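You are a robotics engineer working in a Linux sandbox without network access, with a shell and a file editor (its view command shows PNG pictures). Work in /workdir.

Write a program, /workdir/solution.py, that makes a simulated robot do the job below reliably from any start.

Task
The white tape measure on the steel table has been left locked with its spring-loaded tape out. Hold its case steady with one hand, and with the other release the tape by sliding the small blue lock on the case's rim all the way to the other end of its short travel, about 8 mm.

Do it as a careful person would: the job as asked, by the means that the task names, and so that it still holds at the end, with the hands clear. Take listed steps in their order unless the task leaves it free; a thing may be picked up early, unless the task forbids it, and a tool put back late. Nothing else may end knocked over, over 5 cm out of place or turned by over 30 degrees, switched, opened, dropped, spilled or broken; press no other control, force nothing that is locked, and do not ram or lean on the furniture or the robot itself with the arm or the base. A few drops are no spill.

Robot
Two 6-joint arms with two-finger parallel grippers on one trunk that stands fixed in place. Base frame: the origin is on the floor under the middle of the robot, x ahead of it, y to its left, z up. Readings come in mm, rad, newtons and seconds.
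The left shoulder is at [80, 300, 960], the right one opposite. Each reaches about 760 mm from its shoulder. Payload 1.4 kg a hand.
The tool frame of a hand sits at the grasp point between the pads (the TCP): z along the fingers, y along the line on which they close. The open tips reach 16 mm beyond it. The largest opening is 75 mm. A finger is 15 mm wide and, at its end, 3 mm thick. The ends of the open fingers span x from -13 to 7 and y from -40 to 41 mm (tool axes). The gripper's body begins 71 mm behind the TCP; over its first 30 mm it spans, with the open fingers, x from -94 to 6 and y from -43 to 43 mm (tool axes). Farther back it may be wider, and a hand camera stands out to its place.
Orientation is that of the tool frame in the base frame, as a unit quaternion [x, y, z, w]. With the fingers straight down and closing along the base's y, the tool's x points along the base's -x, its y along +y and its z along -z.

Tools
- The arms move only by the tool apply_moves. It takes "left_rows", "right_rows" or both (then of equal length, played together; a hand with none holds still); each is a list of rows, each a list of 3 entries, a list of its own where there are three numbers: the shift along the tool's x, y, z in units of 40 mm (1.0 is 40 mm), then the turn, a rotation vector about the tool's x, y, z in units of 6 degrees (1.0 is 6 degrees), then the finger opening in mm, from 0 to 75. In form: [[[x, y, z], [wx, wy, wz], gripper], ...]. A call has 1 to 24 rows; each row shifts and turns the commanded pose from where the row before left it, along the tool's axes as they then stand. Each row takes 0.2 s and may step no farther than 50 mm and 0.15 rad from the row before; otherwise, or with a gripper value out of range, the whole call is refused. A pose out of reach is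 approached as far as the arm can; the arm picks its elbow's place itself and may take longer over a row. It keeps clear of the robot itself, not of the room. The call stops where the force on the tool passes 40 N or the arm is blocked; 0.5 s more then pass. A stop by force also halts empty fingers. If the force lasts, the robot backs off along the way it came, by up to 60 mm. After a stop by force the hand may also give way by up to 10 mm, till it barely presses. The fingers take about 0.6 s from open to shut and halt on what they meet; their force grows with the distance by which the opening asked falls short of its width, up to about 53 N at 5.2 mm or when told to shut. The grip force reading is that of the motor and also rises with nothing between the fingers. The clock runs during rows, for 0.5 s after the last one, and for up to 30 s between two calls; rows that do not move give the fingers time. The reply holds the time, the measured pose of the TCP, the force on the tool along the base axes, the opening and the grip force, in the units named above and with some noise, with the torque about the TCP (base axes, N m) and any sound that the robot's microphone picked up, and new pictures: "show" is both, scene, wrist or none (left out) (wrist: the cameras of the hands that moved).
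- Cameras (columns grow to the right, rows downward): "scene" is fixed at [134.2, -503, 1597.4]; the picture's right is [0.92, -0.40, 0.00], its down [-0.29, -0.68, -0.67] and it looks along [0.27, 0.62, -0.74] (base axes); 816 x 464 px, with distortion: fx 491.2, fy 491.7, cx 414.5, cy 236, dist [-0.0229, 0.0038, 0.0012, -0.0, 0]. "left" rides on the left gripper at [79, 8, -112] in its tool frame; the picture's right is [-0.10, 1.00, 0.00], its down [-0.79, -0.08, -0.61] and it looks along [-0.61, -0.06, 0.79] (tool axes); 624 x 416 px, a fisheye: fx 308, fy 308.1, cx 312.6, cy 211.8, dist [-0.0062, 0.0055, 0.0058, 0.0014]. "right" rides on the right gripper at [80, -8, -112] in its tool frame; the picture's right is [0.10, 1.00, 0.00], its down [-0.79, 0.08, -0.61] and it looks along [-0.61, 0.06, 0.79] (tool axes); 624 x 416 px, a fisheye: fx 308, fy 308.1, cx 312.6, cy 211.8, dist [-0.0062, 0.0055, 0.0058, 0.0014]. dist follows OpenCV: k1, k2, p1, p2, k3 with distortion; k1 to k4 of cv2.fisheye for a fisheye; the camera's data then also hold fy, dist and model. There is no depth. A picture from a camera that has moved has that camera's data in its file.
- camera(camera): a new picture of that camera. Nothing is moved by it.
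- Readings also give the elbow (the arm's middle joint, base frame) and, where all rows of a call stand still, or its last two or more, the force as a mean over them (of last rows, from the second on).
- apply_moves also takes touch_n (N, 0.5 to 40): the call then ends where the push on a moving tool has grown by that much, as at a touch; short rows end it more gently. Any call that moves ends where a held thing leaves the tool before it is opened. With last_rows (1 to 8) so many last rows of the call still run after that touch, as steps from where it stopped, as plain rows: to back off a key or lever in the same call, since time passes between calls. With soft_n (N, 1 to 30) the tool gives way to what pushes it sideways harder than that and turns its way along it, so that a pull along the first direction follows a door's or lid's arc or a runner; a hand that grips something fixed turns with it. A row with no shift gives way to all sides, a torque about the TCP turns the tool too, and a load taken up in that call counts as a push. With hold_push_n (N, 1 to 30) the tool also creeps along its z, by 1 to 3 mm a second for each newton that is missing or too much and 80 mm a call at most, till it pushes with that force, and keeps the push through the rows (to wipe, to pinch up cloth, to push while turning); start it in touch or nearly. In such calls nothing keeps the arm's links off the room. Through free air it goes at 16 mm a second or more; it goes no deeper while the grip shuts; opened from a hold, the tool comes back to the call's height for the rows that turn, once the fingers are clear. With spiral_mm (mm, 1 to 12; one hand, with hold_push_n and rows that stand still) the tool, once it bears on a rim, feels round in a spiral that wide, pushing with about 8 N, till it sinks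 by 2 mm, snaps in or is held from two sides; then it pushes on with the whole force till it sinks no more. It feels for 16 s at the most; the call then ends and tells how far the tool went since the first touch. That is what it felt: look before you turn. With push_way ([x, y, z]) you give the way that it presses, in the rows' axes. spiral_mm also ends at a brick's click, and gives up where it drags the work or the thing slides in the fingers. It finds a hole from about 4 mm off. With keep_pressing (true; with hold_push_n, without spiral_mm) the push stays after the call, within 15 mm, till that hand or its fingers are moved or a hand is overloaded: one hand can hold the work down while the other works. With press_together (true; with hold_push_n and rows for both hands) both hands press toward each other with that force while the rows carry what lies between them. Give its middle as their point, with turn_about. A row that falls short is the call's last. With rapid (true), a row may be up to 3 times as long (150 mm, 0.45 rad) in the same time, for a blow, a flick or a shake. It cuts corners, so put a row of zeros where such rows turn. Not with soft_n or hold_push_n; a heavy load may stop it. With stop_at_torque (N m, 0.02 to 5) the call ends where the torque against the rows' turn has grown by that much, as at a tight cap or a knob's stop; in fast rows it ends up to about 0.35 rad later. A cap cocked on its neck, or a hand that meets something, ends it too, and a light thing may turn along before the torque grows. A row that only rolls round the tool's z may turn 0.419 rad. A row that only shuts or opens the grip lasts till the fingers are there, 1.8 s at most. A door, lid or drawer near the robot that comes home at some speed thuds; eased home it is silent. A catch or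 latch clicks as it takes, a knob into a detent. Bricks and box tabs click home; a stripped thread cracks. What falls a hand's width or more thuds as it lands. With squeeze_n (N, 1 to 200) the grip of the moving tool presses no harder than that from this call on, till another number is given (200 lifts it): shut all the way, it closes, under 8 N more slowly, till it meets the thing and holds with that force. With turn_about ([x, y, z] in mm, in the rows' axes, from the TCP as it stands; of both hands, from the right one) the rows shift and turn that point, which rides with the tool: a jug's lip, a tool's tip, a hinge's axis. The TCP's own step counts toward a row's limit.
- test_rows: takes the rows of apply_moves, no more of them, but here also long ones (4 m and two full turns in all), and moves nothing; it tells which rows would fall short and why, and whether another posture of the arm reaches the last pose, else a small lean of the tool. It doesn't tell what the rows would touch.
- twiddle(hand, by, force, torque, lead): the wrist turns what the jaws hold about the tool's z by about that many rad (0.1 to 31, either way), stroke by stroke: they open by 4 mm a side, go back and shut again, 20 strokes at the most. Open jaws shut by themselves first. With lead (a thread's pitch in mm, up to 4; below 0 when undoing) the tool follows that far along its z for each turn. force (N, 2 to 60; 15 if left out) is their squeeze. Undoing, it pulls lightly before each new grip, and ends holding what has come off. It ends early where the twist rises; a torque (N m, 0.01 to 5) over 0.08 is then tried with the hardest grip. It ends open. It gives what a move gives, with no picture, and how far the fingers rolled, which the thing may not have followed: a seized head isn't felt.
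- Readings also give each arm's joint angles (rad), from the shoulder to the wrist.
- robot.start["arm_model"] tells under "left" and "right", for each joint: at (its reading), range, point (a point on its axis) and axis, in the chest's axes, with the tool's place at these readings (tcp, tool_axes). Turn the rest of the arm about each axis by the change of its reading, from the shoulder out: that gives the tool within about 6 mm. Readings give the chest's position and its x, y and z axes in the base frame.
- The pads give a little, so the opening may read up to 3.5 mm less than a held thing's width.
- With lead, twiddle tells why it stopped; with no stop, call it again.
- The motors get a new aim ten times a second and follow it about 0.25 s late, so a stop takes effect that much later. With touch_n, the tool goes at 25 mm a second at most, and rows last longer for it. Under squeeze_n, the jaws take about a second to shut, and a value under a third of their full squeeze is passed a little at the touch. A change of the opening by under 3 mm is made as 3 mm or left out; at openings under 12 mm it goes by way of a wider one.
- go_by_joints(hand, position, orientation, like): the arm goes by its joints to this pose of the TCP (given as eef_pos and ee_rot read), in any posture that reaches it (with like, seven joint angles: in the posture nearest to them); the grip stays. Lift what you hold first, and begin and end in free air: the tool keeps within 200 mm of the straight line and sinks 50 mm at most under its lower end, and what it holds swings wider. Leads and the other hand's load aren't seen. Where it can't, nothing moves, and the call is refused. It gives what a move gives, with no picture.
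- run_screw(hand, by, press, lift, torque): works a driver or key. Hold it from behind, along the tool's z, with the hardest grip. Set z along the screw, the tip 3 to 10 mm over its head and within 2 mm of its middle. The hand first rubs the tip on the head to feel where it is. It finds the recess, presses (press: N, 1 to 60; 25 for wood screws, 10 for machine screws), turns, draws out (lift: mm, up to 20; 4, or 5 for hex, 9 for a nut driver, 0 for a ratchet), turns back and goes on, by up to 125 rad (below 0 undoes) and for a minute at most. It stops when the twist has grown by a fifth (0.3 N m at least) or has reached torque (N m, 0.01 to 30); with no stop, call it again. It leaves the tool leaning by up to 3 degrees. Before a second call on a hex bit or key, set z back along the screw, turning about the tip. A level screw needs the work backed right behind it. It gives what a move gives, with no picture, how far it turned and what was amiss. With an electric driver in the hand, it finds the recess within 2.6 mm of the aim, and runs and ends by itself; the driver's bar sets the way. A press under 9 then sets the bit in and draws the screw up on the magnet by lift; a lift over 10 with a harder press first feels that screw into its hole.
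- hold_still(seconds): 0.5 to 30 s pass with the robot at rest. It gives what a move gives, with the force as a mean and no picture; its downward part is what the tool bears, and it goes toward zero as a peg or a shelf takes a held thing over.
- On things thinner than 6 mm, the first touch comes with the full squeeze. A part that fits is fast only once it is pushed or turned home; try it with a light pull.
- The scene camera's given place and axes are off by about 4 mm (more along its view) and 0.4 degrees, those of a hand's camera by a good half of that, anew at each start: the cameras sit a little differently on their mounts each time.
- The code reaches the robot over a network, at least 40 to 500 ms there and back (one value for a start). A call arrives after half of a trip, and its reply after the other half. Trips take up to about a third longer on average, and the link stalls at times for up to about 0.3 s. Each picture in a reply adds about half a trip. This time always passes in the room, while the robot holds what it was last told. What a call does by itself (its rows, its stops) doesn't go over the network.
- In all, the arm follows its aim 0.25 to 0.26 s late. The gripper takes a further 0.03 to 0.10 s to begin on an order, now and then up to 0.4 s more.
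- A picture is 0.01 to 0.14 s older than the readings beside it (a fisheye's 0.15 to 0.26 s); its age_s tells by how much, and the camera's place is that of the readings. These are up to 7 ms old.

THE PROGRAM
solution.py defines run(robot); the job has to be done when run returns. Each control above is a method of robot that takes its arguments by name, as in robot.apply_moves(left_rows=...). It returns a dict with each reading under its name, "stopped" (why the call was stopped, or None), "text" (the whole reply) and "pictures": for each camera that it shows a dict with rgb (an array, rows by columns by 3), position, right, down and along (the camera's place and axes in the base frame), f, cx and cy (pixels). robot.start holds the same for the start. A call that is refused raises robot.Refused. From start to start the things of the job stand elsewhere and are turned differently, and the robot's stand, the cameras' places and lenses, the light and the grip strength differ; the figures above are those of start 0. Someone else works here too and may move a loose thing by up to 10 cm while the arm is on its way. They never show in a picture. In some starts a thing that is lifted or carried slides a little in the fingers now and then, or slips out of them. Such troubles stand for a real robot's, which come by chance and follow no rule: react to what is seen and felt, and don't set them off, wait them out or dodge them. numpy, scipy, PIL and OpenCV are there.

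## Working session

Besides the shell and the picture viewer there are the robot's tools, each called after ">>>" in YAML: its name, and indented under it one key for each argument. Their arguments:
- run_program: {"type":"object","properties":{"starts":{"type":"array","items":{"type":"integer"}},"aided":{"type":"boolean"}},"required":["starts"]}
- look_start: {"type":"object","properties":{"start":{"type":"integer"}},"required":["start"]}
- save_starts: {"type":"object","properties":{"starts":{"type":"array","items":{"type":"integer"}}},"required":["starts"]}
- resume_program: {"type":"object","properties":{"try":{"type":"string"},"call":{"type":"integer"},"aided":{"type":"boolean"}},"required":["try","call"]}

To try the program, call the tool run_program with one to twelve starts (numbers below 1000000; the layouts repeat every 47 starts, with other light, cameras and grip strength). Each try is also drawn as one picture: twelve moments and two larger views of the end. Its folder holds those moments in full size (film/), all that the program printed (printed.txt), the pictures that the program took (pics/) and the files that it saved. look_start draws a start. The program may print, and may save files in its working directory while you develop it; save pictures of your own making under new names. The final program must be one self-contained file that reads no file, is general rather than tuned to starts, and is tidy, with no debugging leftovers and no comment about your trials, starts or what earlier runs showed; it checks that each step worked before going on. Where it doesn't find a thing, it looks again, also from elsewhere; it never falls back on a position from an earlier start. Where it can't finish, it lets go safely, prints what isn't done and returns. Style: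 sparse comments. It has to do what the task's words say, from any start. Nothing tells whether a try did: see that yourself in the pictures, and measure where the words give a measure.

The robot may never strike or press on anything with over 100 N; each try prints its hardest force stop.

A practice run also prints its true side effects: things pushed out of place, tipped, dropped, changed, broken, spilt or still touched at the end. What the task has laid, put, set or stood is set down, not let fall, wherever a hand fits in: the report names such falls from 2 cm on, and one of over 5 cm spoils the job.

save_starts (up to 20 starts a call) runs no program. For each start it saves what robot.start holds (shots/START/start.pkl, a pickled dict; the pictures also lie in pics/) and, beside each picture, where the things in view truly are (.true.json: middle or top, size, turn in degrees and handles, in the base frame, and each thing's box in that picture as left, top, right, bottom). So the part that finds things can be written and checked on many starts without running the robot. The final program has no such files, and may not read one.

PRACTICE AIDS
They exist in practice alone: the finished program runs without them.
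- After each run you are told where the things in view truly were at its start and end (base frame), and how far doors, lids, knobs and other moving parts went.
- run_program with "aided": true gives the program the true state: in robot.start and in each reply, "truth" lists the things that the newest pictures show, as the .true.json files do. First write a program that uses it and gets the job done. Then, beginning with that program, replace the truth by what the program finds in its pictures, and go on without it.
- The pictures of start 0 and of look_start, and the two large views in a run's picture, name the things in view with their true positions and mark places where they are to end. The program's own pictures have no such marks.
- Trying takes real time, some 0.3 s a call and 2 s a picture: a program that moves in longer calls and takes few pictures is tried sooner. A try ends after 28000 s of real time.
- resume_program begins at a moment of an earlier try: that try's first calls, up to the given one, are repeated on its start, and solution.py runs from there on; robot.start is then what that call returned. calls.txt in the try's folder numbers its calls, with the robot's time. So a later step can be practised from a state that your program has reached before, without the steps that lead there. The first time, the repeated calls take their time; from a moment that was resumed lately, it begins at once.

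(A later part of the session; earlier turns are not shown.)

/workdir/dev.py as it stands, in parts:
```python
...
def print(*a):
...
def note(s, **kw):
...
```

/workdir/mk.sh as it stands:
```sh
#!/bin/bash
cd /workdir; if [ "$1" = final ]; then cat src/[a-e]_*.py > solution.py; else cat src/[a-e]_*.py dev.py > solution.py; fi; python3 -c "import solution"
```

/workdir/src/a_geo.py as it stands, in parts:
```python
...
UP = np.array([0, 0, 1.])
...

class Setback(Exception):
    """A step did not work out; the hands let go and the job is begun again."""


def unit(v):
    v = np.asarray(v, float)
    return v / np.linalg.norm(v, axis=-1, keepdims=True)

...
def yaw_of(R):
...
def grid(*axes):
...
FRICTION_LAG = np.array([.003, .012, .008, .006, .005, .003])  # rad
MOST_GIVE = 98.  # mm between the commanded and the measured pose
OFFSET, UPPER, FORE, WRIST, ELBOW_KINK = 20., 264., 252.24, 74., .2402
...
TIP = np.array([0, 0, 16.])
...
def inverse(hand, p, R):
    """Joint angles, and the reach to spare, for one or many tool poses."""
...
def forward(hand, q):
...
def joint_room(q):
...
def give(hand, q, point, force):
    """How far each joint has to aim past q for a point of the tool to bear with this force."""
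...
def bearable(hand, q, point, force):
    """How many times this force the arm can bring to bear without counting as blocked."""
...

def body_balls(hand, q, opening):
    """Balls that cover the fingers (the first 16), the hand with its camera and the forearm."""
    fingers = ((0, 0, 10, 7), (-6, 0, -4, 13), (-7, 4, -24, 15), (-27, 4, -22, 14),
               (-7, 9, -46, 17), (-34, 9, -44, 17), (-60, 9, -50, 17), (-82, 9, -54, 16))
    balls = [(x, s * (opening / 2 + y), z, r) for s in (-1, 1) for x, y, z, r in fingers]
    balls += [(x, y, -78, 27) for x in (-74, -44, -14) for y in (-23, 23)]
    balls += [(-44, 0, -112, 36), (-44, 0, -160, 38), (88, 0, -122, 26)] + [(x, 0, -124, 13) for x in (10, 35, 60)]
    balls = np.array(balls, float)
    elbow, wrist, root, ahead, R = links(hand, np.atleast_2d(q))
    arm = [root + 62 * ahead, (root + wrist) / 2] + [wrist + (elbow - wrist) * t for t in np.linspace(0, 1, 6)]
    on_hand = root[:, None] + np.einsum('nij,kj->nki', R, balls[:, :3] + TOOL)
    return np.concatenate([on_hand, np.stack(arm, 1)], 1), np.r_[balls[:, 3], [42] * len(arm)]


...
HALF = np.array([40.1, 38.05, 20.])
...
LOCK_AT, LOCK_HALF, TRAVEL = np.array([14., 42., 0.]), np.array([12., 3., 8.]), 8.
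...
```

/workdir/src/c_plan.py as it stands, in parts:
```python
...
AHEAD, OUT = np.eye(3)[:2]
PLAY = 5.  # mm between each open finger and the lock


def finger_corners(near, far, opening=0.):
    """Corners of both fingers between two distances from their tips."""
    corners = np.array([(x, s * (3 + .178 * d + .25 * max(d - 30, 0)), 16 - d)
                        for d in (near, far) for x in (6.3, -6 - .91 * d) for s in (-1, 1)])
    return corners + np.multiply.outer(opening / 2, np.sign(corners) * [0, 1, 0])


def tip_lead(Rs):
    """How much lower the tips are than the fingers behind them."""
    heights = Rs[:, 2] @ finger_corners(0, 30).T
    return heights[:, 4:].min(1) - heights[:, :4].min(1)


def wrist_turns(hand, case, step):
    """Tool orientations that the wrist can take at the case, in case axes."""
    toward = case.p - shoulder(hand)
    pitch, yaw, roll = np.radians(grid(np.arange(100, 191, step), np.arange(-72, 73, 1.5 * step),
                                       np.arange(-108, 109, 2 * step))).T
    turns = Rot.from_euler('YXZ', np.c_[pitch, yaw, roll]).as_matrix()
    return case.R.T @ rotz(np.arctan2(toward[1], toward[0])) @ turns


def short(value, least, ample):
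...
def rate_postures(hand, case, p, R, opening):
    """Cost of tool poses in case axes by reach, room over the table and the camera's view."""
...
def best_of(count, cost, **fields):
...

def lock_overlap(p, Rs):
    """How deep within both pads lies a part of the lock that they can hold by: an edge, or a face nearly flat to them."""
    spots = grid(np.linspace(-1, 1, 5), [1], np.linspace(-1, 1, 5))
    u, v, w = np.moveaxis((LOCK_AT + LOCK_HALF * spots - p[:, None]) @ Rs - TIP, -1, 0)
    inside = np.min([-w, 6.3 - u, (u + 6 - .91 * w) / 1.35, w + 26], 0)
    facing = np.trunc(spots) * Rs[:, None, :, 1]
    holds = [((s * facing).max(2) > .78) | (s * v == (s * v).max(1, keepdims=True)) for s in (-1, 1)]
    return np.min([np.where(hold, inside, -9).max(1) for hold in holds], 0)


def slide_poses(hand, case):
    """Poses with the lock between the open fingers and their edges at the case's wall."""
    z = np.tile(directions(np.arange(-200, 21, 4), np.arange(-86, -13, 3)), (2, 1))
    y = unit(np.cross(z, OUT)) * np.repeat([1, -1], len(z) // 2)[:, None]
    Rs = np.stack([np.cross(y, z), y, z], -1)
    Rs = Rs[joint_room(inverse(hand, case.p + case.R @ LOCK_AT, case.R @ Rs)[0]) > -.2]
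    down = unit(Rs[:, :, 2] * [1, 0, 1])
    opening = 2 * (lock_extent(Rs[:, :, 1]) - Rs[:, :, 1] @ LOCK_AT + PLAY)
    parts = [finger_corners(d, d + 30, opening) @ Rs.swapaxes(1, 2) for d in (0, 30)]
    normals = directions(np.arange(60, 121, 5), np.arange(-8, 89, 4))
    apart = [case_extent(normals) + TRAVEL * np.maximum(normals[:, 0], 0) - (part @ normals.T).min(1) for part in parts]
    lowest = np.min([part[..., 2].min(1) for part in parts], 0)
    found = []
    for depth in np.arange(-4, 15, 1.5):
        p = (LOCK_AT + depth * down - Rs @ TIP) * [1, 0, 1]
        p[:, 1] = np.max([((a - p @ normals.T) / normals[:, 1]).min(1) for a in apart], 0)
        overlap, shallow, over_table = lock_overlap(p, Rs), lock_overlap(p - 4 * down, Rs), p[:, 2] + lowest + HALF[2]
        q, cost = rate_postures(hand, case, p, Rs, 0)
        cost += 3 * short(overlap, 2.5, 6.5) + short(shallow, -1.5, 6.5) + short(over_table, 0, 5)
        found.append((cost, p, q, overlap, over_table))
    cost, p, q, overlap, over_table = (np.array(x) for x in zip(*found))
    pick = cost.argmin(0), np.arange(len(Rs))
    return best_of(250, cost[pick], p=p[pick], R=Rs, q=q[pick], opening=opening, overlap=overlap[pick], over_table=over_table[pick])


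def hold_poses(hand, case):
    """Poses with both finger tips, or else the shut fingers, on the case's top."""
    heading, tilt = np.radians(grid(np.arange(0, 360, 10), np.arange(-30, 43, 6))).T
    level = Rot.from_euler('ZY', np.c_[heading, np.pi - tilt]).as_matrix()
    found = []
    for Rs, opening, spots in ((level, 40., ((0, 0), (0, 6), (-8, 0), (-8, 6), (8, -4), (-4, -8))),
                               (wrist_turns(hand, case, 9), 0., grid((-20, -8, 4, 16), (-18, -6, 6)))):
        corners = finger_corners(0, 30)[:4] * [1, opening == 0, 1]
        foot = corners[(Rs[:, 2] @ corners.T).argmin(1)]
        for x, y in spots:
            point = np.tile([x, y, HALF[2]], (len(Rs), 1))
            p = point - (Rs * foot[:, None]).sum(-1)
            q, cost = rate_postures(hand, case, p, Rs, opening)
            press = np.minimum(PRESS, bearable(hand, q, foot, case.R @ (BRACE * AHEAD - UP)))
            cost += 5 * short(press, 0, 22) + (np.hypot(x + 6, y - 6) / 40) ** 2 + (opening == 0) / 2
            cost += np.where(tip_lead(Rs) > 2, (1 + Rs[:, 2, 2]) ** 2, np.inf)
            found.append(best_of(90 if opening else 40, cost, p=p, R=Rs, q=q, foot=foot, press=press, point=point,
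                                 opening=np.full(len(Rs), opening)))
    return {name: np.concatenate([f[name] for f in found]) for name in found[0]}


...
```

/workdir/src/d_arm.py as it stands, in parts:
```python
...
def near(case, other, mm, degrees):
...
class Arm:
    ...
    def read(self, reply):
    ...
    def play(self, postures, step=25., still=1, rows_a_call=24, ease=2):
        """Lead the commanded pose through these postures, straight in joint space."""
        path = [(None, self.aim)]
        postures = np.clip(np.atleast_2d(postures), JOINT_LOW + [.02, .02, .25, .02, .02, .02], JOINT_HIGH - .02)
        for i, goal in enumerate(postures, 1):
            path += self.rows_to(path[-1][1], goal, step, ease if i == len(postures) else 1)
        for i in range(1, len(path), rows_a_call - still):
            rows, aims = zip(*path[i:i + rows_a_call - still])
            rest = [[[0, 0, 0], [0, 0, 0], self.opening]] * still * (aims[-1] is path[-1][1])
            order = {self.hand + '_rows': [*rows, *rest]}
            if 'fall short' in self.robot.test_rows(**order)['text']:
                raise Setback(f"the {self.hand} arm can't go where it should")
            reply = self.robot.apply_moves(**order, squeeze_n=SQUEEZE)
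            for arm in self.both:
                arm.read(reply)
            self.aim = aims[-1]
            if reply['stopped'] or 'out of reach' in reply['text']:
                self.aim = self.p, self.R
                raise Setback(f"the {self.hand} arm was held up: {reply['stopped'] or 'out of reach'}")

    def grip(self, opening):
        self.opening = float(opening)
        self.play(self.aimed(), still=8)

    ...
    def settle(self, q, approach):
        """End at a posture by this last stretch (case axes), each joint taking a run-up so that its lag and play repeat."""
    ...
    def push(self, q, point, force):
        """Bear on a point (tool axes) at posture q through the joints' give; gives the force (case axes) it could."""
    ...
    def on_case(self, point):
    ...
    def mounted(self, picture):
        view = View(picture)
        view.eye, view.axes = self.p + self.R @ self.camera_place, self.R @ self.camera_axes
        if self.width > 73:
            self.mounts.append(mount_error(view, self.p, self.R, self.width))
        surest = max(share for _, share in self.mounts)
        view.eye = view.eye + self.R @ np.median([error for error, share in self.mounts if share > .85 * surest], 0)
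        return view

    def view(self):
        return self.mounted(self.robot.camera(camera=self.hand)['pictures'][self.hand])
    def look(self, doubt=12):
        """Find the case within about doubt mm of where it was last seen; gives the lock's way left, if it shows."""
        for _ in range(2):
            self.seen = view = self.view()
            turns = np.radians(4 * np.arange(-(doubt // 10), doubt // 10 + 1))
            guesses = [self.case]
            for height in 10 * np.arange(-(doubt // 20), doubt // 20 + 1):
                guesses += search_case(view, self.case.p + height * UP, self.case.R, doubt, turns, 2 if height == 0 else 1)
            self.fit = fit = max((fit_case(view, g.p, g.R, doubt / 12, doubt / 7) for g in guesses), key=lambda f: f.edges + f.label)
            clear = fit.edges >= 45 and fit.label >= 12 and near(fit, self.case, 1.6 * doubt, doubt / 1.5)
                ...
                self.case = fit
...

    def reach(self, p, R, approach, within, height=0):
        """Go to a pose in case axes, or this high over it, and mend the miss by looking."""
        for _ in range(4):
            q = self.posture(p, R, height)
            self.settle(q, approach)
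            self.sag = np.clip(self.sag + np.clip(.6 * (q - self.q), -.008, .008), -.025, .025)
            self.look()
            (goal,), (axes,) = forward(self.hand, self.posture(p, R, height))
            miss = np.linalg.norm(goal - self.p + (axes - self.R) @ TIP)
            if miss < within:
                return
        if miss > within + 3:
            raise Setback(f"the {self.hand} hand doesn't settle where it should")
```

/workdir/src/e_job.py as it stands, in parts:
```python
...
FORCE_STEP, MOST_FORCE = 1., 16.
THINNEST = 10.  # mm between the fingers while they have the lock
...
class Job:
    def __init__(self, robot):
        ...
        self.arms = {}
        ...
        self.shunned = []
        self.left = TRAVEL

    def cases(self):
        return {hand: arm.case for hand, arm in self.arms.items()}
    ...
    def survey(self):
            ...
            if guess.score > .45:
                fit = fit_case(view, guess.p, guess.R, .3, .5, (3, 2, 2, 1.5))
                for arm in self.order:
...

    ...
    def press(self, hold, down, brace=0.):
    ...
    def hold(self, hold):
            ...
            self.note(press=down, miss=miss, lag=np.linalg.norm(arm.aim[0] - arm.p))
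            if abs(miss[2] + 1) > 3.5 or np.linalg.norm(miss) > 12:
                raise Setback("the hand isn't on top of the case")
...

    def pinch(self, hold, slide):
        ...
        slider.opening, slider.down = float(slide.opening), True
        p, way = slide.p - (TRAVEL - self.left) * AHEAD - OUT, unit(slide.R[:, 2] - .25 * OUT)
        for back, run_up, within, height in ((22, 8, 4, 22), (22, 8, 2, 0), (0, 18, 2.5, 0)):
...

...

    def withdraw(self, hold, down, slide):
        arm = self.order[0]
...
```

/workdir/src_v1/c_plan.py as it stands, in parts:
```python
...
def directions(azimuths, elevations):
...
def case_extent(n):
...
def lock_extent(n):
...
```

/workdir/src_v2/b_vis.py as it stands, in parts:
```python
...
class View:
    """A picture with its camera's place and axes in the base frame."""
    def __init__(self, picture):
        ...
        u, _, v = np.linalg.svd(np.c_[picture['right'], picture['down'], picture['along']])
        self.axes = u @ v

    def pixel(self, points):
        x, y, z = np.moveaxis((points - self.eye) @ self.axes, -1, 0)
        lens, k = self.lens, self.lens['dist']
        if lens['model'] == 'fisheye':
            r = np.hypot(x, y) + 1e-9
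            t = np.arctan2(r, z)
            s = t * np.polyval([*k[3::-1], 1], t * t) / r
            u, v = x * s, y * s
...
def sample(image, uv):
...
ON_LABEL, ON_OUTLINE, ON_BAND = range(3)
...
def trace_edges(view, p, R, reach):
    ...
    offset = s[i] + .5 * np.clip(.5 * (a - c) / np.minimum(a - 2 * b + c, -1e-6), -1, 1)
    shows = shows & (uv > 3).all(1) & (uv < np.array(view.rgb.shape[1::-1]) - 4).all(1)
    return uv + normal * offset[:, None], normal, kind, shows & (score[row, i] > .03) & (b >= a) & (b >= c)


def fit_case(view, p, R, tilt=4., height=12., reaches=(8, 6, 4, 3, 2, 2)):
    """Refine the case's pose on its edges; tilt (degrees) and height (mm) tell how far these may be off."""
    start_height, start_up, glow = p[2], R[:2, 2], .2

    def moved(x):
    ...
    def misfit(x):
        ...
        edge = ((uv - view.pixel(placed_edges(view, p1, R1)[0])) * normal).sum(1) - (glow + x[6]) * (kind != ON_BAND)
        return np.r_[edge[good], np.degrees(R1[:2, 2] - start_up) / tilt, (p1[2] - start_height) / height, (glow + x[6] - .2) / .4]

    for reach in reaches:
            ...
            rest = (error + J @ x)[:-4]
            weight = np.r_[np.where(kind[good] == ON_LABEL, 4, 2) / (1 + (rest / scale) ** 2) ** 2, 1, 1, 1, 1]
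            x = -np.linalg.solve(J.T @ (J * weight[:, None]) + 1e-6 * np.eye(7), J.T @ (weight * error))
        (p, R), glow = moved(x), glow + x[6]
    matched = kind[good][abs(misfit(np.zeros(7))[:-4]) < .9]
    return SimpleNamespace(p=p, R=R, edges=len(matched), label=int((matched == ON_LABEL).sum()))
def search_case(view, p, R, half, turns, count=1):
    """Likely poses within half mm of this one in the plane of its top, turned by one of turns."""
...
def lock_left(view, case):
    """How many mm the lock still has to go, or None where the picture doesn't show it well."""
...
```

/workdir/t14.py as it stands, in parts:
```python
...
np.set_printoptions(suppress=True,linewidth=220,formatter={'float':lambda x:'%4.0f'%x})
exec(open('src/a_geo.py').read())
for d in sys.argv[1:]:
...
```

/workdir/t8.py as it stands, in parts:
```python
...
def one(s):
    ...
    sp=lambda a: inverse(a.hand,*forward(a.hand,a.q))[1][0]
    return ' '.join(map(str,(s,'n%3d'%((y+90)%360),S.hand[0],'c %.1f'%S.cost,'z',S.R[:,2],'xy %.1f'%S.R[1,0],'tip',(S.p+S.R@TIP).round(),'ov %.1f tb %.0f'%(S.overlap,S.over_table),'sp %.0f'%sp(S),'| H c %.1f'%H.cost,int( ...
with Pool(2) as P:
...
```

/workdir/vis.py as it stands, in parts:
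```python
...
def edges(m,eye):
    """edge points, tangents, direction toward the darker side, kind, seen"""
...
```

View /workdir/view/sheet.png

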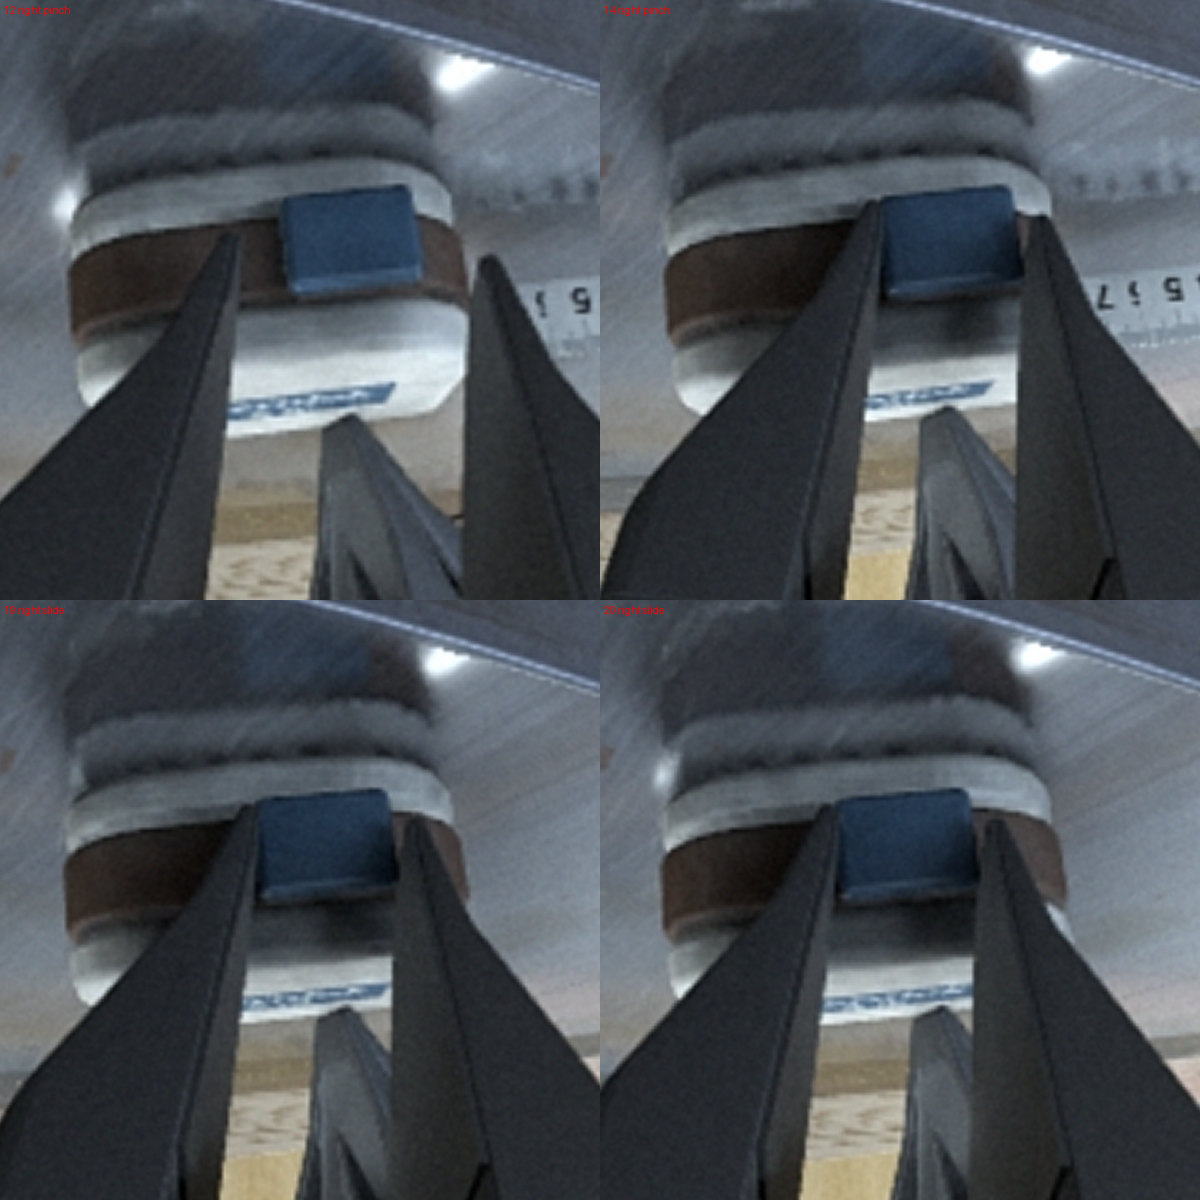

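```bash
cd /workdir && cat > t19.py <<'P'
import pickle,sys
for f in ('a_geo',): exec(open(f'src/{f}.py').read())
np.set_printoptions(precision=3,suppress=True,linewidth=200)
L=pickle.load(open(f'runs/{sys.argv[1]}/log.pkl','rb'))
for i in range(int(sys.argv[2]),int(sys.argv[3])+1):
    e=L[i]; q,sp=inverse(e['hand'],e['p'],e['R']); Rc=e['fit'][1]
    print(i,e['hand'],q[0],'spare %.0f'%sp[0],'z',Rc.T@e['R'][:,2],'x',Rc.T@e['R'][:,0], 'give8',give(e['hand'],q,TIP,-8*Rc[:,0])[0])
P
python3 t19.py 018_start29 13 21; python3 t19.py 018_start5 17 29; grep -n "^2[0-2] " runs/018_start29/log.txt | cut -c1-20; awk '$2>88 && $2<112' runs/018_start29/calls.txt | tr '\n' ';'
```

```text
13 right [0.38  1.105 0.756 0.515 0.848 0.848] spare 17 z [-0.808  0.119 -0.576] x [-0.098 -0.993 -0.067] give8 [ 0.047 -0.005 -0.009 -0.063 -0.045  0.02 ]
14 right [0.407 1.155 0.712 0.489 0.862 0.876] spare 14 z [-0.811  0.12  -0.572] x [-0.097 -0.993 -0.07 ] give8 [ 0.047 -0.005 -0.01  -0.065 -0.043  0.02 ]
15 right [0.408 1.162 0.707 0.483 0.864 0.88 ] spare 14 z [-0.811  0.123 -0.573] x [-0.101 -0.992 -0.071] give8 [ 0.047 -0.006 -0.01  -0.065 -0.043  0.02 ]
16 right [0.408 1.19  0.648 0.525 0.86  0.876] spare 11 z [-0.809  0.115 -0.577] x [-0.095 -0.993 -0.064] give8 [ 0.047 -0.006 -0.01  -0.066 -0.043  0.02 ]
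17 right [0.41  1.194 0.642 0.525 0.857 0.876] spare 10 z [-0.81   0.116 -0.575] x [-0.096 -0.993 -0.064] give8 [ 0.047 -0.006 -0.01  -0.065 -0.043  0.02 ]
18 right [0.412 1.201 0.628 0.532 0.855 0.876] spare 10 z [-0.81   0.116 -0.575] x [-0.097 -0.993 -0.063] give8 [ 0.048 -0.006 -0.009 -0.065 -0.043  0.02 ]
19 right [0.414 1.208 0.618 0.532 0.855 0.878] spare 9 z [-0.811  0.119 -0.573] x [-0.1   -0.993 -0.064] give8 [ 0.048 -0.006 -0.009 -0.065 -0.043  0.02 ]
20 right [0.415 1.223 0.583 0.548 0.853 0.876] spare 8 z [-0.811  0.128 -0.571] x [-0.11  -0.992 -0.067] give8 [ 0.048 -0.006 -0.009 -0.063 -0.044  0.02 ]
21 right [0.415 1.264 0.503 0.586 0.852 0.874] spare 4 z [-0.81   0.135 -0.571] x [-0.117 -0.991 -0.07 ] give8 [ 0.049 -0.006 -0.008 -0.062 -0.045  0.02 ]
17 right [0.721 1.258 0.689 0.091 1.836 1.696] spare 13 z [-0.887  0.126 -0.444] x [-0.111 -0.992 -0.061] give8 [-0.013 -0.008 -0.015 -0.092  0.023  0.016]
18 right [0.719 1.262 0.679 0.099 1.836 1.695] spare 12 z [-0.886  0.129 -0.446] x [-0.113 -0.992 -0.061] give8 [-0.013 -0.008 -0.015 -0.093  0.023  0.016]
19 right [0.719 1.269 0.663 0.11  1.833 1.695] spare 11 z [-0.884  0.13  -0.448] x [-0.114 -0.992 -0.062] give8 [-0.013 -0.008 -0.015 -0.093  0.023  0.016]
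20 right [0.719 1.281 0.639 0.119 1.833 1.695] spare 10 z [-0.886  0.129 -0.446] x [-0.113 -0.992 -0.062] give8 [-0.013 -0.008 -0.015 -0.093  0.023  0.016]
21 right [0.717 1.297 0.609 0.134 1.833 1.695] spare 9 z [-0.885  0.13  -0.447] x [-0.115 -0.991 -0.062] give8 [-0.013 -0.008 -0.014 -0.093  0.022  0.016]
22 right [0.717 1.309 0.585 0.145 1.831 1.693] spare 8 z [-0.886  0.13  -0.446] x [-0.114 -0.992 -0.062] give8 [-0.013 -0.008 -0.014 -0.093  0.022  0.016]
23 right [0.717 1.318 0.565 0.155 1.831 1.693] spare 7 z [-0.885  0.132 -0.447] x [-0.117 -0.991 -0.062] give8 [-0.012 -0.008 -0.014 -0.093  0.022  0.016]
24 right [0.716 1.325 0.555 0.154 1.827 1.689] spare 6 z [-0.885  0.145 -0.443] x [-0.131 -0.989 -0.062] give8 [-0.011 -0.008 -0.014 -0.092  0.02   0.016]
25 right [0.71  1.335 0.536 0.155 1.81  1.684] spare 6 z [-0.886  0.144 -0.441] x [-0.133 -0.99  -0.057] give8 [-0.01  -0.008 -0.014 -0.092  0.019  0.016]
26 right [0.705 1.356 0.503 0.159 1.789 1.672] spare 4 z [-0.887  0.156 -0.435] x [-0.147 -0.988 -0.055] give8 [-0.007 -0.008 -0.013 -0.091  0.016  0.015]
27 right [0.696 1.396 0.429 0.178 1.758 1.655] spare 2 z [-0.888  0.17  -0.427] x [-0.162 -0.985 -0.056] give8 [-0.004 -0.008 -0.012 -0.09   0.013  0.015]
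28 right [0.684 1.468 0.297 0.225 1.709 1.637] spare 0 z [-0.894  0.163 -0.417] x [-0.158 -0.986 -0.046] give8 [-0.001 -0.008 -0.01  -0.087  0.012  0.015]
29 right [0.675 1.464 0.326 0.175 1.67  1.627] spare 0 z [-0.904  0.16  -0.397] x [-0.158 -0.987 -0.038] give8 [ 0.001 -0.008 -0.01  -0.083  0.012  0.014]
38:20 108s r slide o
40:21 111s r slide o
48:22 165s r choose 
64 89.2 s apply_moves;65 89.5 s camera;66 90.1 s test_rows;67 91.3 s apply_moves;68 91.7 s test_rows;69 92.9 s apply_moves;70 93.2 s camera;71 93.8 s test_rows;72 95.0 s apply_moves;73 95.3 s test_rows;74 96.5 s apply_moves;75 96.8 s camera;76 97.5 s test_rows;77 98.7 s apply_moves;78 99.0 s test_rows;79 100.2 s apply_moves;80 100.5 s camera;81 101.1 s test_rows;82 102.3 s apply_moves;83 102.7 s test_rows;84 103.9 s apply_moves;85 104.2 s camera;86 104.8 s test_rows;87 106.0 s apply_moves;88 106.3 s test_rows;89 107.5 s apply_moves;90 107.8 s camera;91 108.5 s test_rows;92 109.7 s apply_moves;93 110.0 s test_rows;94 111.2 s apply_moves;95 111.5 s camera;
```

```bash
cd /workdir && rm -rf src_v3 && cp -r src src_v3 && python3 - <<'P'
import re
s=open('src/b_vis.py').read()
s=s.replace("""        self.axes = u @ v

""","""        self.axes = u @ v
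        self.hidden = np.zeros(self.rgb.shape[:2], np.uint8)

    def hide(self, corners):
        outline = cv2.convexHull(self.pixel(corners).round().astype(np.int32))
        cv2.fillConvexPoly(self.hidden, outline, 1)
        cv2.polylines(self.hidden, [outline], True, 1, 4)

""",1)
s=s.replace("""    shows = shows & (uv > 3).all(1) & (uv < np.array(view.rgb.shape[1::-1]) - 4).all(1)
    return uv + normal * offset[:, None], normal, kind, shows & (score[row, i] > .03) & (b >= a) & (b >= c)
""","""    found = uv + normal * offset[:, None]
    shows = shows & (uv > 3).all(1) & (uv < np.array(view.rgb.shape[1::-1]) - 4).all(1)
    shows &= ~sample(view.hidden, np.stack([uv, found])).any(0)
    return found, normal, kind, shows & (score[row, i] > .03) & (b >= a) & (b >= c)
""",1)
s=s.replace('''def fit_case(view, p, R, tilt=4., height=12., reaches=(8, 6, 4, 3, 2, 2)):
    """Refine the case's pose on its edges; tilt (degrees) and height (mm) tell how far these may be off."""
    start_height, start_up, glow = p[2], R[:2, 2], .2
''','''def fit_case(view, guess, expected, doubt, reaches=(8, 6, 4, 3, 2, 2)):
    """Refine a guess of the case's pose on its edges.

    doubt tells how far its axes may be off the expected ones (degrees about each) and its height off the guess (mm).
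    """
    p, R, glow = guess.p, guess.R, .2
''',1)
s=s.replace("""        return np.r_[edge[good], np.degrees(R1[:2, 2] - start_up) / tilt, (p1[2] - start_height) / height, (glow + x[6] - .2) / .4]
""","""        off = np.r_[Rot.from_matrix(expected.T @ R1).as_rotvec(degrees=True), p1[2] - guess.p[2]]
        return np.r_[edge[good], off / doubt, (glow + x[6] - .2) / .4]
""",1)
s=s.replace("[:-4]\n            weight = np.r_[np.where(kind[good] == ON_LABEL, 4, 2) / (1 + (rest / scale) ** 2) ** 2, 1, 1, 1, 1]","[:-5]\n            weight = np.r_[np.where(kind[good] == ON_LABEL, 4, 2) / (1 + (rest / scale) ** 2) ** 2, np.ones(5)]",1)
s=s.replace("misfit(np.zeros(7))[:-4]","misfit(np.zeros(7))[:-5]",1)
open('src/b_vis.py','w').write(s)

s=open('src/a_geo.py').read()
s=s.replace("MOST_GIVE = 98.","MOST_GIVE = 94.")
s=s.replace('''def body_balls(''','''def finger_corners(near, far, opening=0.):
    """Corners of the two fingers between two distances from their tips: finger, corner, xyz."""
    corners = np.array([(x, y, 16 - d) for d in (near, far) for x in (7.5, -6 - .91 * d)
                        for y in (0, 3 + .178 * d + .25 * max(d - 30, 0))])
    corners = corners + np.multiply.outer(opening / 2, [[0, 1, 0]])
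    return np.stack([corners * [1, -1, 1], corners], -3)


def body_balls(''',1)
open('src/a_geo.py','w').write(s)
P
cat > t20.py <<'P'
import pickle,sys,re
for f in ('a_geo','b_vis'): exec(open(f'src/{f}.py').read())
np.set_printoptions(precision=1,suppress=True,linewidth=200)
def run(r,a,b,mask,turn,doubt):
    L=pickle.load(open(f'runs/{r}/log.pkl','rb')); case=SimpleNamespace(p=L[a]['prior'][0],R=L[a]['prior'][1]); out=[]
    for e in L[a:b+1]:
        v=View(e['lens']); v.eye,v.axes=e['eye'],e['axes']
        if mask:
            for f in finger_corners(0,50,e['width']): v.hide(e['p']+f@e['R'].T)
        turns=np.radians(4*np.arange(-(doubt//10),doubt//10+1))
        gs=[case]+search_case(v,case.p,case.R,doubt,turns,2)
        case=max((fit_case(v,g,case.R,doubt/np.array([12,12,turn,7])) for g in gs),key=lambda f:f.edges+f.label)
        tip=case.R.T@(e['p']+e['R']@TIP-case.p); lock=[x['now'] for x in e['truth'] if 'lock' in x['name'] and 'now' in x]
        out.append(f"{case.edges}/{case.label} {tip[0]-lock[0]:.1f} {tip[1]:.1f} {tip[2]:.1f} y{np.degrees(yaw_of(case.R)):.1f} L{lock_left(v,case)}/{lock[0]}")
    print(r,mask,turn,doubt,' | '.join(out))
for r,a,b in (('018_start0',14,20),('017_start0',14,22)):
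    for m,t,d in ((0,.1,12),(1,.1,12),(1,6,12),(1,12,12),(1,12,8)): run(r,a,b,m,t,d)
P
python3 t20.py
```

```text
018_start0 0 0.1 12 54/21 6.1 43.3 -0.5 y119.3 L7.0/8.0 | 49/20 5.7 43.0 -0.5 y118.7 L6.5/7.9 | 55/20 5.8 43.2 -0.5 y118.8 L6.5/7.8 | 53/22 6.2 43.3 -0.3 y119.4 L5.5/6.6 | 49/23 6.6 43.5 -0.2 y119.9 L6.0/6.4 | 51/21 5.9 43.2 -0.3 y119.1 L2.5/3.5 | 45/18 6.2 43.1 -0.1 y119.5 L-1.0/-0.0
018_start0 1 0.1 12 45/17 6.4 43.5 -0.4 y119.7 L7.5/8.0 | 48/19 5.9 43.1 -0.5 y118.9 L6.5/7.9 | 50/19 5.9 43.3 -0.5 y119.0 L6.5/7.8 | 45/20 6.3 43.4 -0.2 y119.6 L6.0/6.6 | 48/24 6.7 43.6 -0.2 y120.1 L6.0/6.4 | 44/17 5.9 43.2 -0.3 y119.1 L2.5/3.5 | 32/19 30.2 26.6 -2.2 y146.4 LNone/-0.0
018_start0 1 6 12 46/19 6.6 43.5 -0.4 y120.1 L7.5/8.0 | 45/18 6.1 43.1 -0.5 y119.3 L7.0/7.9 | 49/19 5.9 43.3 -0.4 y119.0 L6.5/7.8 | 45/21 6.2 43.4 -0.2 y119.3 L5.5/6.6 | 46/23 6.5 43.5 -0.2 y119.8 L6.0/6.4 | 39/15 6.3 43.1 -0.2 y119.9 L3.0/3.5 | 36/13 6.5 43.2 -0.1 y120.0 L-0.5/-0.0
018_start0 1 12 12 48/20 7.0 43.6 -0.4 y120.5 L8.0/8.0 | 47/19 6.7 43.3 -0.3 y120.1 L7.5/7.9 | 46/20 6.6 43.5 -0.4 y119.9 L7.5/7.8 | 48/21 6.5 43.5 -0.2 y119.8 L6.0/6.6 | 48/22 6.5 43.6 -0.1 y119.8 L6.0/6.4 | 39/14 6.2 42.9 -0.3 y119.8 L2.5/3.5 | 36/13 6.3 43.2 -0.2 y119.9 L-0.5/-0.0
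018_start0 1 12 8 49/21 7.0 43.6 -0.4 y120.7 L8.0/8.0 | 45/19 6.9 43.4 -0.3 y120.4 L8.0/7.9 | 47/20 6.8 43.6 -0.3 y120.3 L7.5/7.8 | 46/18 6.8 43.5 -0.2 y120.2 L6.5/6.6 | 48/23 6.8 43.6 -0.1 y120.2 L6.0/6.4 | 38/15 6.4 42.8 -0.3 y120.2 L3.0/3.5 | 36/14 6.5 43.2 -0.1 y120.2 L-0.5/-0.0
017_start0 0 0.1 12 60/22 4.9 46.1 -2.2 y120.1 L7.5/8.0 | 72/26 7.0 42.3 6.4 y121.4 L8.5/8.0 | 61/20 6.5 42.6 6.2 y120.8 L8.5/8.0 | 61/20 6.3 42.6 6.3 y120.8 L8.0/8.0 | 62/21 6.5 42.6 6.3 y120.8 L8.5/7.9 | 61/20 6.4 42.6 6.2 y120.8 L8.0/7.8 | 59/22 6.4 42.7 6.3 y120.6 L7.5/7.5 | 58/22 5.9 42.5 6.1 y120.0 L4.0/4.3 | 49/19 7.6 46.4 7.3 y120.6 L1.5/-0.0
017_start0 1 0.1 12 46/18 4.6 45.8 -2.4 y119.5 L7.0/8.0 | 56/24 6.8 42.5 6.4 y121.1 L8.5/8.0 | 54/19 6.5 42.6 6.3 y120.8 L8.5/8.0 | 56/20 6.3 42.6 6.3 y120.8 L8.0/8.0 | 56/20 6.5 42.7 6.3 y120.7 L8.0/7.9 | 54/18 6.5 42.6 6.2 y120.8 L8.0/7.8 | 53/20 6.5 42.6 6.3 y120.9 L8.0/7.5 | 52/21 6.0 42.5 6.2 y120.0 L4.0/4.3 | 40/15 6.2 43.1 6.5 y120.2 L0.0/-0.0
017_start0 1 6 12 48/20 5.1 45.8 -2.2 y120.1 L7.5/8.0 | 58/25 6.8 42.4 6.3 y121.0 L8.5/8.0 | 54/19 6.5 42.6 6.3 y120.8 L8.5/8.0 | 56/20 6.3 42.6 6.3 y120.8 L8.0/8.0 | 55/20 6.5 42.7 6.3 y120.7 L8.0/7.9 | 54/18 6.5 42.6 6.2 y120.8 L8.0/7.8 | 53/20 6.5 42.6 6.3 y120.8 L8.0/7.5 | 54/21 6.0 42.4 6.2 y120.1 L4.0/4.3 | 42/16 6.2 43.2 6.5 y120.1 L0.0/-0.0
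017_start0 1 12 12 44/18 5.3 45.8 -2.1 y120.4 L8.0/8.0 | 59/24 6.6 42.4 6.4 y120.8 L8.0/8.0 | 53/19 6.4 42.6 6.3 y120.8 L8.5/8.0 | 56/20 6.3 42.6 6.3 y120.8 L8.0/8.0 | 55/19 6.4 42.6 6.3 y120.7 L8.0/7.9 | 55/19 6.4 42.6 6.2 y120.8 L8.0/7.8 | 53/19 6.5 42.6 6.3 y120.8 L8.0/7.5 | 57/22 6.1 42.4 6.2 y120.2 L4.5/4.3 | 42/17 6.2 43.1 6.5 y120.2 L0.0/-0.0
017_start0 1 12 8 47/20 5.5 46.0 -2.1 y120.6 L8.0/8.0 | 58/24 6.6 42.4 6.4 y120.8 L8.0/8.0 | 55/20 6.4 42.6 6.2 y120.8 L8.5/8.0 | 57/20 6.3 42.6 6.3 y120.8 L8.0/8.0 | 56/20 6.5 42.6 6.3 y120.7 L8.0/7.9 | 56/20 6.2 42.5 6.0 y120.6 L8.0/7.8 | 54/20 6.4 42.6 6.3 y120.7 L7.5/7.5 | 55/22 6.2 42.4 6.2 y120.4 L4.5/4.3 | 39/15 6.3 43.0 6.5 y120.3 L0.0/-0.0
```

```bash
cd /workdir && python3 - <<'P'
s=open('src/c_plan.py').read()
a=s.index("def finger_corners"); b=s.index("def wrist_turns")
s=s[:a]+'''def tip_lead(Rs):
    """How much lower the tips are than the fingers behind them."""
    heights = finger_corners(0, 30) @ Rs[:, 2].T
    return heights[:, 4:].min((0, 1)) - heights[:, :4].min((0, 1))


'''+s[b:]
s=s.replace("PLAY = 5.  # mm between each open finger and the lock\n","PLAY = 5.  # mm between each open finger and the lock\nOFF_WALL = .8  # mm between the fingers and the case's wall\n")
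a=s.index("def lock_overlap"); b=s.index("def hold_poses")
s=s[:a]+'''def lock_overlap(p, Rs):
    """How deep within both pads lies a part of the lock that they can hold by.

    That is an edge or an end; the top or bottom will do for the pad that goes ahead, as the grip then squeezes the lock on.
    """
    spots = grid(np.linspace(-1, 1, 5), [1], np.linspace(-1, 1, 5))
    u, v, w = np.moveaxis((LOCK_AT + LOCK_HALF * spots - p[:, None]) @ Rs - TIP, -1, 0)
    inside = np.min([-w, 7.5 - u, (u + 6 - .91 * w) / 1.35, w + 26], 0)
    overlaps = []
    for s in (-1, 1):
        toward = s * Rs[:, None, :, 1]
        flat = np.trunc(spots) * toward > .78
        holds = flat[..., 0] | flat[..., 2] & (toward[..., 0] < 0) | (s * v == (s * v).max(1, keepdims=True))
        overlaps.append(np.where(holds, inside, -9).max(1))
    return np.min(overlaps, 0)


def slide_poses(hand, case):
    """Poses with the lock between the open fingers and their edges close to the case's wall."""
    z = np.tile(directions(np.arange(-200, 21, 4), np.arange(-86, -13, 3)), (2, 1))
    y = unit(np.cross(z, OUT)) * np.repeat([1, -1], len(z) // 2)[:, None]
    Rs = np.stack([np.cross(y, z), y, z], -1)
    Rs = Rs[joint_room(inverse(hand, case.p + case.R @ LOCK_AT, case.R @ Rs)[0]) > -.2]
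    down, closing = unit(Rs[:, :, 2] * [1, 0, 1]), Rs[:, :, 1] * np.where(Rs[:, 2:, 1] < 0, -1, 1)
    opening = 2 * (lock_extent(closing) - closing @ LOCK_AT + PLAY)
    parts = [finger_corners(d, d + 30, opening).reshape(len(Rs), -1, 3) @ Rs.swapaxes(1, 2) for d in (0, 30)]
    normals = directions(np.arange(60, 121, 5), np.arange(-8, 89, 4))
    apart = [case_extent(normals) + TRAVEL * np.maximum(normals[:, 0], 0) - (part @ normals.T).min(1) for part in parts]
    lowest = np.min([part[..., 2].min(1) for part in parts], 0)
    found = []
    for depth in np.arange(-4, 16, 1.5):
        p = (LOCK_AT + depth * down - Rs @ TIP) * [1, 0, 1]
        lift = np.clip((1 - p[:, 2] - lowest - HALF[2]) / (closing[:, 2] + .01), 0, PLAY)
        p += lift[:, None] * closing
        p[:, 1] = np.max([((a + OFF_WALL - p @ normals.T) / normals[:, 1]).min(1) for a in apart], 0)
        overlap = lock_overlap(p, Rs)
        q, cost = rate_postures(hand, case, p, Rs, 0)
        spare = inverse(hand, case.p + (p - (TRAVEL + 5) * AHEAD) @ case.R.T, case.R @ Rs)[1]
        cost += 3 * short(overlap, 1.5, 6.5) + short(lock_overlap(p - 4 * down, Rs), -2.5, 6.5) + 2 * short(spare, 2, 25)
        cost += short(PLAY - lift, 2, PLAY) + np.clip(5 - p[:, 2] - lowest - HALF[2], 0, 4) / 10
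        found.append((cost, p, q, overlap, lift))
    cost, p, q, overlap, lift = (np.array(x) for x in zip(*found))
    pick = cost.argmin(0), np.arange(len(Rs))
    return best_of(250, cost[pick], p=p[pick], R=Rs, q=q[pick], opening=opening, overlap=overlap[pick], lift=lift[pick])


'''+s[b:]
s=s.replace("corners = finger_corners(0, 30)[:4] * [1, opening == 0, 1]","corners = np.vstack(finger_corners(0, 30)[:, :4]) * [1, opening == 0, 1]")
open('src/c_plan.py','w').write(s)
P
sed -i "s/'ov %.1f tb %.0f'%(S.overlap,S.over_table)/'ov %.1f lift %.1f'%(S.overlap,S.lift)/; s/,'%.1fs'%(time.time()-t0)//" t8.py; OMP_NUM_THREADS=1 python3 t8.py 0 1 2 3 5 6 7 9 10 11 18 24 27 29 30 33 35 41 42 43 44 45 46
```

```text
0 n210 r c 1.4 z [ 0.16 -0.62 -0.77] xy 0.8 tip [14. 45. -2.] ov 5.1 lift 0.0 sp 48 | H c 1.4 0 [ 16. -18.] tilt 28 sp 48 N 17 room 25
1 n356 r c 2.7 z [-0.88  0.19 -0.44] xy -1.0 tip [15. 49.  0.] ov 4.5 lift 0.0 sp 22 | H c 2.0 0 [-8. -6.] tilt 48 sp 28 N 11 room 46
2 n 27 l c 2.9 z [ 0.68  0.   -0.73] xy -1.0 tip [21. 46. -4.] ov 5.7 lift 2.5 sp 13 | H c 1.9 0 [-8. -6.] tilt 39 sp 40 N 11 room 34
3 n308 r c 0.4 z [-0.45 -0.13 -0.88] xy -1.0 tip [12. 46. -4.] ov 5.3 lift 0.0 sp 44 | H c 0.5 40 [-4. -8.] tilt 30 sp 56 N 16 room 31
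5 n301 r c 4.4 z [-0.92  0.06 -0.39] xy -1.0 tip [18. 47.  2.] ov 4.1 lift 0.0 sp 22 | H c 1.7 0 [ 4. -6.] tilt 34 sp 33 N 12 room 34
6 n 96 l c 2.7 z [ 0.4  -0.51 -0.77] xy -0.9 tip [16. 45. -3.] ov 4.2 lift 0.0 sp 34 | H c 1.6 0 [-20.  -6.] tilt 39 sp 30 N 14 room 30
7 NONE [621. 186. 885.] -67.0 {'left': (0, 623), 'right': (0, 352)}
9 n345 r c 3.0 z [-0.9   0.19 -0.39] xy -1.0 tip [16. 49.  1.] ov 4.8 lift 0.0 sp 25 | H c 1.8 0 [-8. -6.] tilt 41 sp 36 N 12 room 43
10 n285 r c 0.8 z [-0.55 -0.12 -0.83] xy -1.0 tip [10. 46. -5.] ov 5.4 lift 0.0 sp 33 | H c 2.2 0 [  4. -18.] tilt 54 sp 36 N 12 room 31
11 n227 l c 0.8 z [-0.79 -0.   -0.62] xy -1.0 tip [11. 46. -2.] ov 6.2 lift 0.0 sp 170 | H c 1.3 0 [-20.   6.] tilt 40 sp 47 N 14 room 20
18 n217 l c 3.3 z [-0.42 -0.54 -0.73] xy 0.8 tip [12. 48. -4.] ov 3.0 lift 0.0 sp 197 | H c 4.8 0 [-20.   6.] tilt 72 sp 14 N 8 room 10
24 n285 r c 1.2 z [-0.79 -0.   -0.62] xy -1.0 tip [11. 46. -2.] ov 6.2 lift 0.0 sp 40 | H c 1.2 40 [ 8. -4.] tilt 30 sp 32 N 14 room 31
27 n 41 l c 0.7 z [ 0.47  0.   -0.88] xy -1.0 tip [16. 46. -4.] ov 6.2 lift 0.0 sp 20 | H c 4.3 0 [  4. -18.] tilt 62 sp 28 N 6 room 37
29 n352 r c 2.3 z [-0.86  0.18 -0.48] xy -1.0 tip [15. 49.  0.] ov 4.2 lift 0.0 sp 31 | H c 0.3 40 [-4. -8.] tilt 30 sp 42 N 18 room 24
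30 n327 r c 4.9 z [-0.88  0.25 -0.39] xy -1.0 tip [18. 50.  2.] ov 3.6 lift 0.0 sp 19 | H c 0.7 40 [-4. -8.] tilt 30 sp 28 N 16 room 36
33 n219 r c 1.5 z [ 0.07 -0.64 -0.77] xy 0.8 tip [14. 44. -0.] ov 5.3 lift 0.0 sp 26 | H c 3.3 0 [16. -6.] tilt 48 sp 28 N 9 room 22
35 n 39 l c 5.4 z [ 0.75  0.05 -0.66] xy -1.0 tip [20. 49. -3.] ov 2.9 lift 2.3 sp 8 | H c 2.2 0 [-8. -6.] tilt 47 sp 39 N 11 room 39
41 n337 r c 3.9 z [-0.88  0.25 -0.39] xy -1.0 tip [18. 50.  2.] ov 3.6 lift 0.0 sp 25 | H c 2.0 0 [-8. -6.] tilt 41 sp 27 N 11 room 43
42 n226 r c 2.7 z [ 0.02 -0.64 -0.77] xy 0.8 tip [14. 44.  1.] ov 5.4 lift 0.0 sp 12 | H c 1.3 0 [ 4. -6.] tilt 43 sp 41 N 15 room 26
43 n109 l c 2.1 z [ 0.2  -0.61 -0.77] xy 0.8 tip [15. 46. -3.] ov 4.4 lift 0.0 sp 18 | H c 1.5 0 [-20.  -6.] tilt 46 sp 30 N 14 room 32
44 n 33 l c 1.4 z [ 0.6  0.  -0.8] xy -1.0 tip [18. 46. -5.] ov 5.7 lift 0.0 sp 23 | H c 1.6 0 [  4. -18.] tilt 26 sp 43 N 14 room 25
45 n 77 l c 1.0 z [ 0.54 -0.15 -0.83] xy -1.0 tip [18. 46. -5.] ov 5.2 lift 0.0 sp 32 | H c 2.3 0 [-8. -6.] tilt 59 sp 35 N 11 room 30
46 n187 l c 4.4 z [-0.44 -0.57 -0.69] xy 0.8 tip [10. 47. -4.] ov 3.2 lift 1.2 sp 19 | H c 2.1 0 [-20.   6.] tilt 52 sp 23 N 12 room 25
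```

```bash
cd /workdir && python3 - <<'P'
s=open('src/a_geo.py').read()
s=s.replace('''class Setback(Exception):
    """A step did not work out; the hands let go and the job is begun again."""
''','''class Setback(Exception):
    """A step did not work out; the hands let go and the job is begun again."""


class Unreachable(Setback):
    """A move was left out because the arm can't make it."""
''')
open('src/a_geo.py','w').write(s)

s=open('src/d_arm.py').read()
s=s.replace("""                raise Setback(f"the {self.hand} arm can't go where it should")""","""                raise Unreachable(f"the {self.hand} arm can't go where it should")""")
s=s.replace("""            for arm in self.both:
                arm.read(reply)
            self.aim = aims[-1]
            if reply['stopped'] or 'out of reach' in reply['text']:
                self.aim = self.p, self.R
""","""            self.aim = aims[-1]
            for arm in self.both:
                arm.read(reply)
                if 'is now the measured one' in reply['text']:
                    arm.aim = arm.p, arm.R
            if reply['stopped'] or 'out of reach' in reply['text']:
                self.most_give -= 6 * ('blocked' in reply['text'])
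""")
s=s.replace("""        return view

    def view(self):""","""        for finger in finger_corners(0, 50, self.width):
            view.hide(self.p + finger @ self.R.T)
        return view

    def view(self):""")
s=s.replace("max((fit_case(view, g.p, g.R, doubt / 12, doubt / 7) for g in guesses), key=lambda f: f.edges + f.label)","max((fit_case(view, guess, self.case.R, doubt / np.array([12, 12, 8, 7])) for guess in guesses),\n                      key=lambda f: f.edges + f.label)")
a=s.index("    def reach(")
s=s[:a]+'''    def reach(self, p, R, approach, within, height=0):
        """Go to a pose in case axes, or this high over it, and mend the miss by looking; within is in mm along each axis."""
        for _ in range(4):
            q = self.posture(p, R, height)
            self.settle(q, approach)
            self.sag = np.clip(self.sag + np.clip(.6 * (q - self.q), -.008, .008), -.025, .025)
            self.look()
            (goal,), (axes,) = forward(self.hand, self.posture(p, R, height))
            miss = self.case.R.T @ (goal - self.p + (axes - self.R) @ TIP)
            if np.linalg.norm(miss / within) < 1:
                return
        if np.linalg.norm(miss / np.add(within, 2.5)) > 1:
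            raise Setback(f"the {self.hand} hand doesn't settle where it should")
'''
open('src/d_arm.py','w').write(s)

s=open('src/e_job.py').read()
s=s.replace("fit = fit_case(view, guess.p, guess.R, .3, .5, (3, 2, 2, 1.5))","fit = fit_case(view, guess, guess.R, (.3, .3, 10, .5), (3, 2, 2, 1.5))")
s=s.replace("abs(miss[2] + 1) > 3.5","abs(miss[2] + 1.5) > 3.5")
s=s.replace("""        self.left = TRAVEL
""","""        self.left = TRAVEL
        self.moved_at = None
""")
a=s.index("        p, way = slide.p - (TRAVEL"); b=s.index("    def withdraw")
s=s[:a]+'''        p, way = slide.p - (TRAVEL - self.left) * AHEAD, unit(slide.R[:, 2] - .25 * OUT)
        for back, run_up, within, height in ((22, 8, 4, 22), (22, 8, 2, 0), (0, 18, (2.5, 1.6, 2.5), 0)):
            slider.reach(p - back * way, slide.R, run_up * way, within, height)
            self.note(miss=slider.on_case(TIP) - (p - back * way + slide.R @ TIP))
        slider.grip(0)
        slider.look()
        self.note(miss=slider.on_case(TIP) - (p + slide.R @ TIP), width=slider.width, expected=slide.opening - 2 * PLAY)
        if not THINNEST < slider.width < slide.opening - PLAY:
            raise Setback("the lock isn't between the fingers")
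        return slide

    def slide(self, hold, down, slide):
        """Draw the lock along, harder whenever it stands still and braced by the holding hand, till it is at its stop."""
        arm = self.order[0]
        before, p, R, start, width = arm.case, arm.p, arm.R, arm.on_case(TIP), arm.width
        point = R.T @ (before.p + before.R @ (LOCK_AT - (TRAVEL - self.left) * AHEAD) - p)
        closing = slide.R[:, 1] * np.sign(slide.R[0, 1])
        most_weight = .6 * bearable(arm.hand, arm.q[None], point, -UP)[0]
        force, gone, off = 2, 0, 0 * AHEAD
        while force < MOST_FORCE:
            weight = np.clip(2.5 * force - .6 * down - 2, 0, most_weight)
            posture = inverse(arm.hand, p + off[0] * before.R[:, 0], R)[0][0]
            arm.push(posture, point, -force * AHEAD - weight * UP)
            with suppress(Unreachable):
                self.press(hold, down, .6 * (force - 1))
            left = arm.look()
            off = arm.on_case(TIP) - start
            last, gone = gone, ((width - arm.width) / 2 - off @ closing) / closing[0]
            self.note(force=force, weight=weight, gone=gone, left=str(left), off=off, shift=arm.case.p - before.p, lag=np.linalg.norm(arm.aim[0] - arm.p), width=arm.width)
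            if not near(arm.case, before, 14, 8):
                raise Setback('the case slipped')
            if -off[0] > TRAVEL + 6 or np.linalg.norm(off[1:]) > 8 or arm.width < THINNEST:
                raise Setback('the fingers slipped off the lock')
            if gone > last + .8:
                self.moved_at = force
            elif self.moved_at and force >= self.moved_at + np.interp(self.left - gone, (.7, 2.5, TRAVEL), (1, 3, 6)):
                return
            else:
                force += FORCE_STEP

'''+s[b:]
open('src/e_job.py','w').write(s)
P
grep -n "held thing\|left the tool" runs/018_start2/log.txt | head -3; ./mk.sh
```

```text
30:  stopped: stopped in row 2 (left hand): the held thing left the tool; the commanded pose is now the measured one
31:  > stopped in row 2 (left hand): the held thing left the tool; the commanded pose is now the measured one
32:Setback: the left arm was held up: stopped in row 2 (left hand): the held thing left the tool; the commanded pose is now the measured one.
```

```bash
cd /workdir && python3 - <<'P'
s=open('src/d_arm.py').read()
s=s.replace("""            self.aim = aims[-1]
            for arm in self.both:
                arm.read(reply)
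                if 'is now the measured one' in reply['text']:
                    arm.aim = arm.p, arm.R
            if reply['stopped'] or 'out of reach' in reply['text']:
""","""            self.aim = aims[-1]
            for arm in self.both:
                arm.read(reply)
                if reply['stopped']:
                    arm.aim = arm.p, arm.R
            if reply['stopped'] or 'out of reach' in reply['text']:
                self.aim = self.p, self.R
""")
open('src/d_arm.py','w').write(s)
P
./mk.sh
```

```text
(no output)
```

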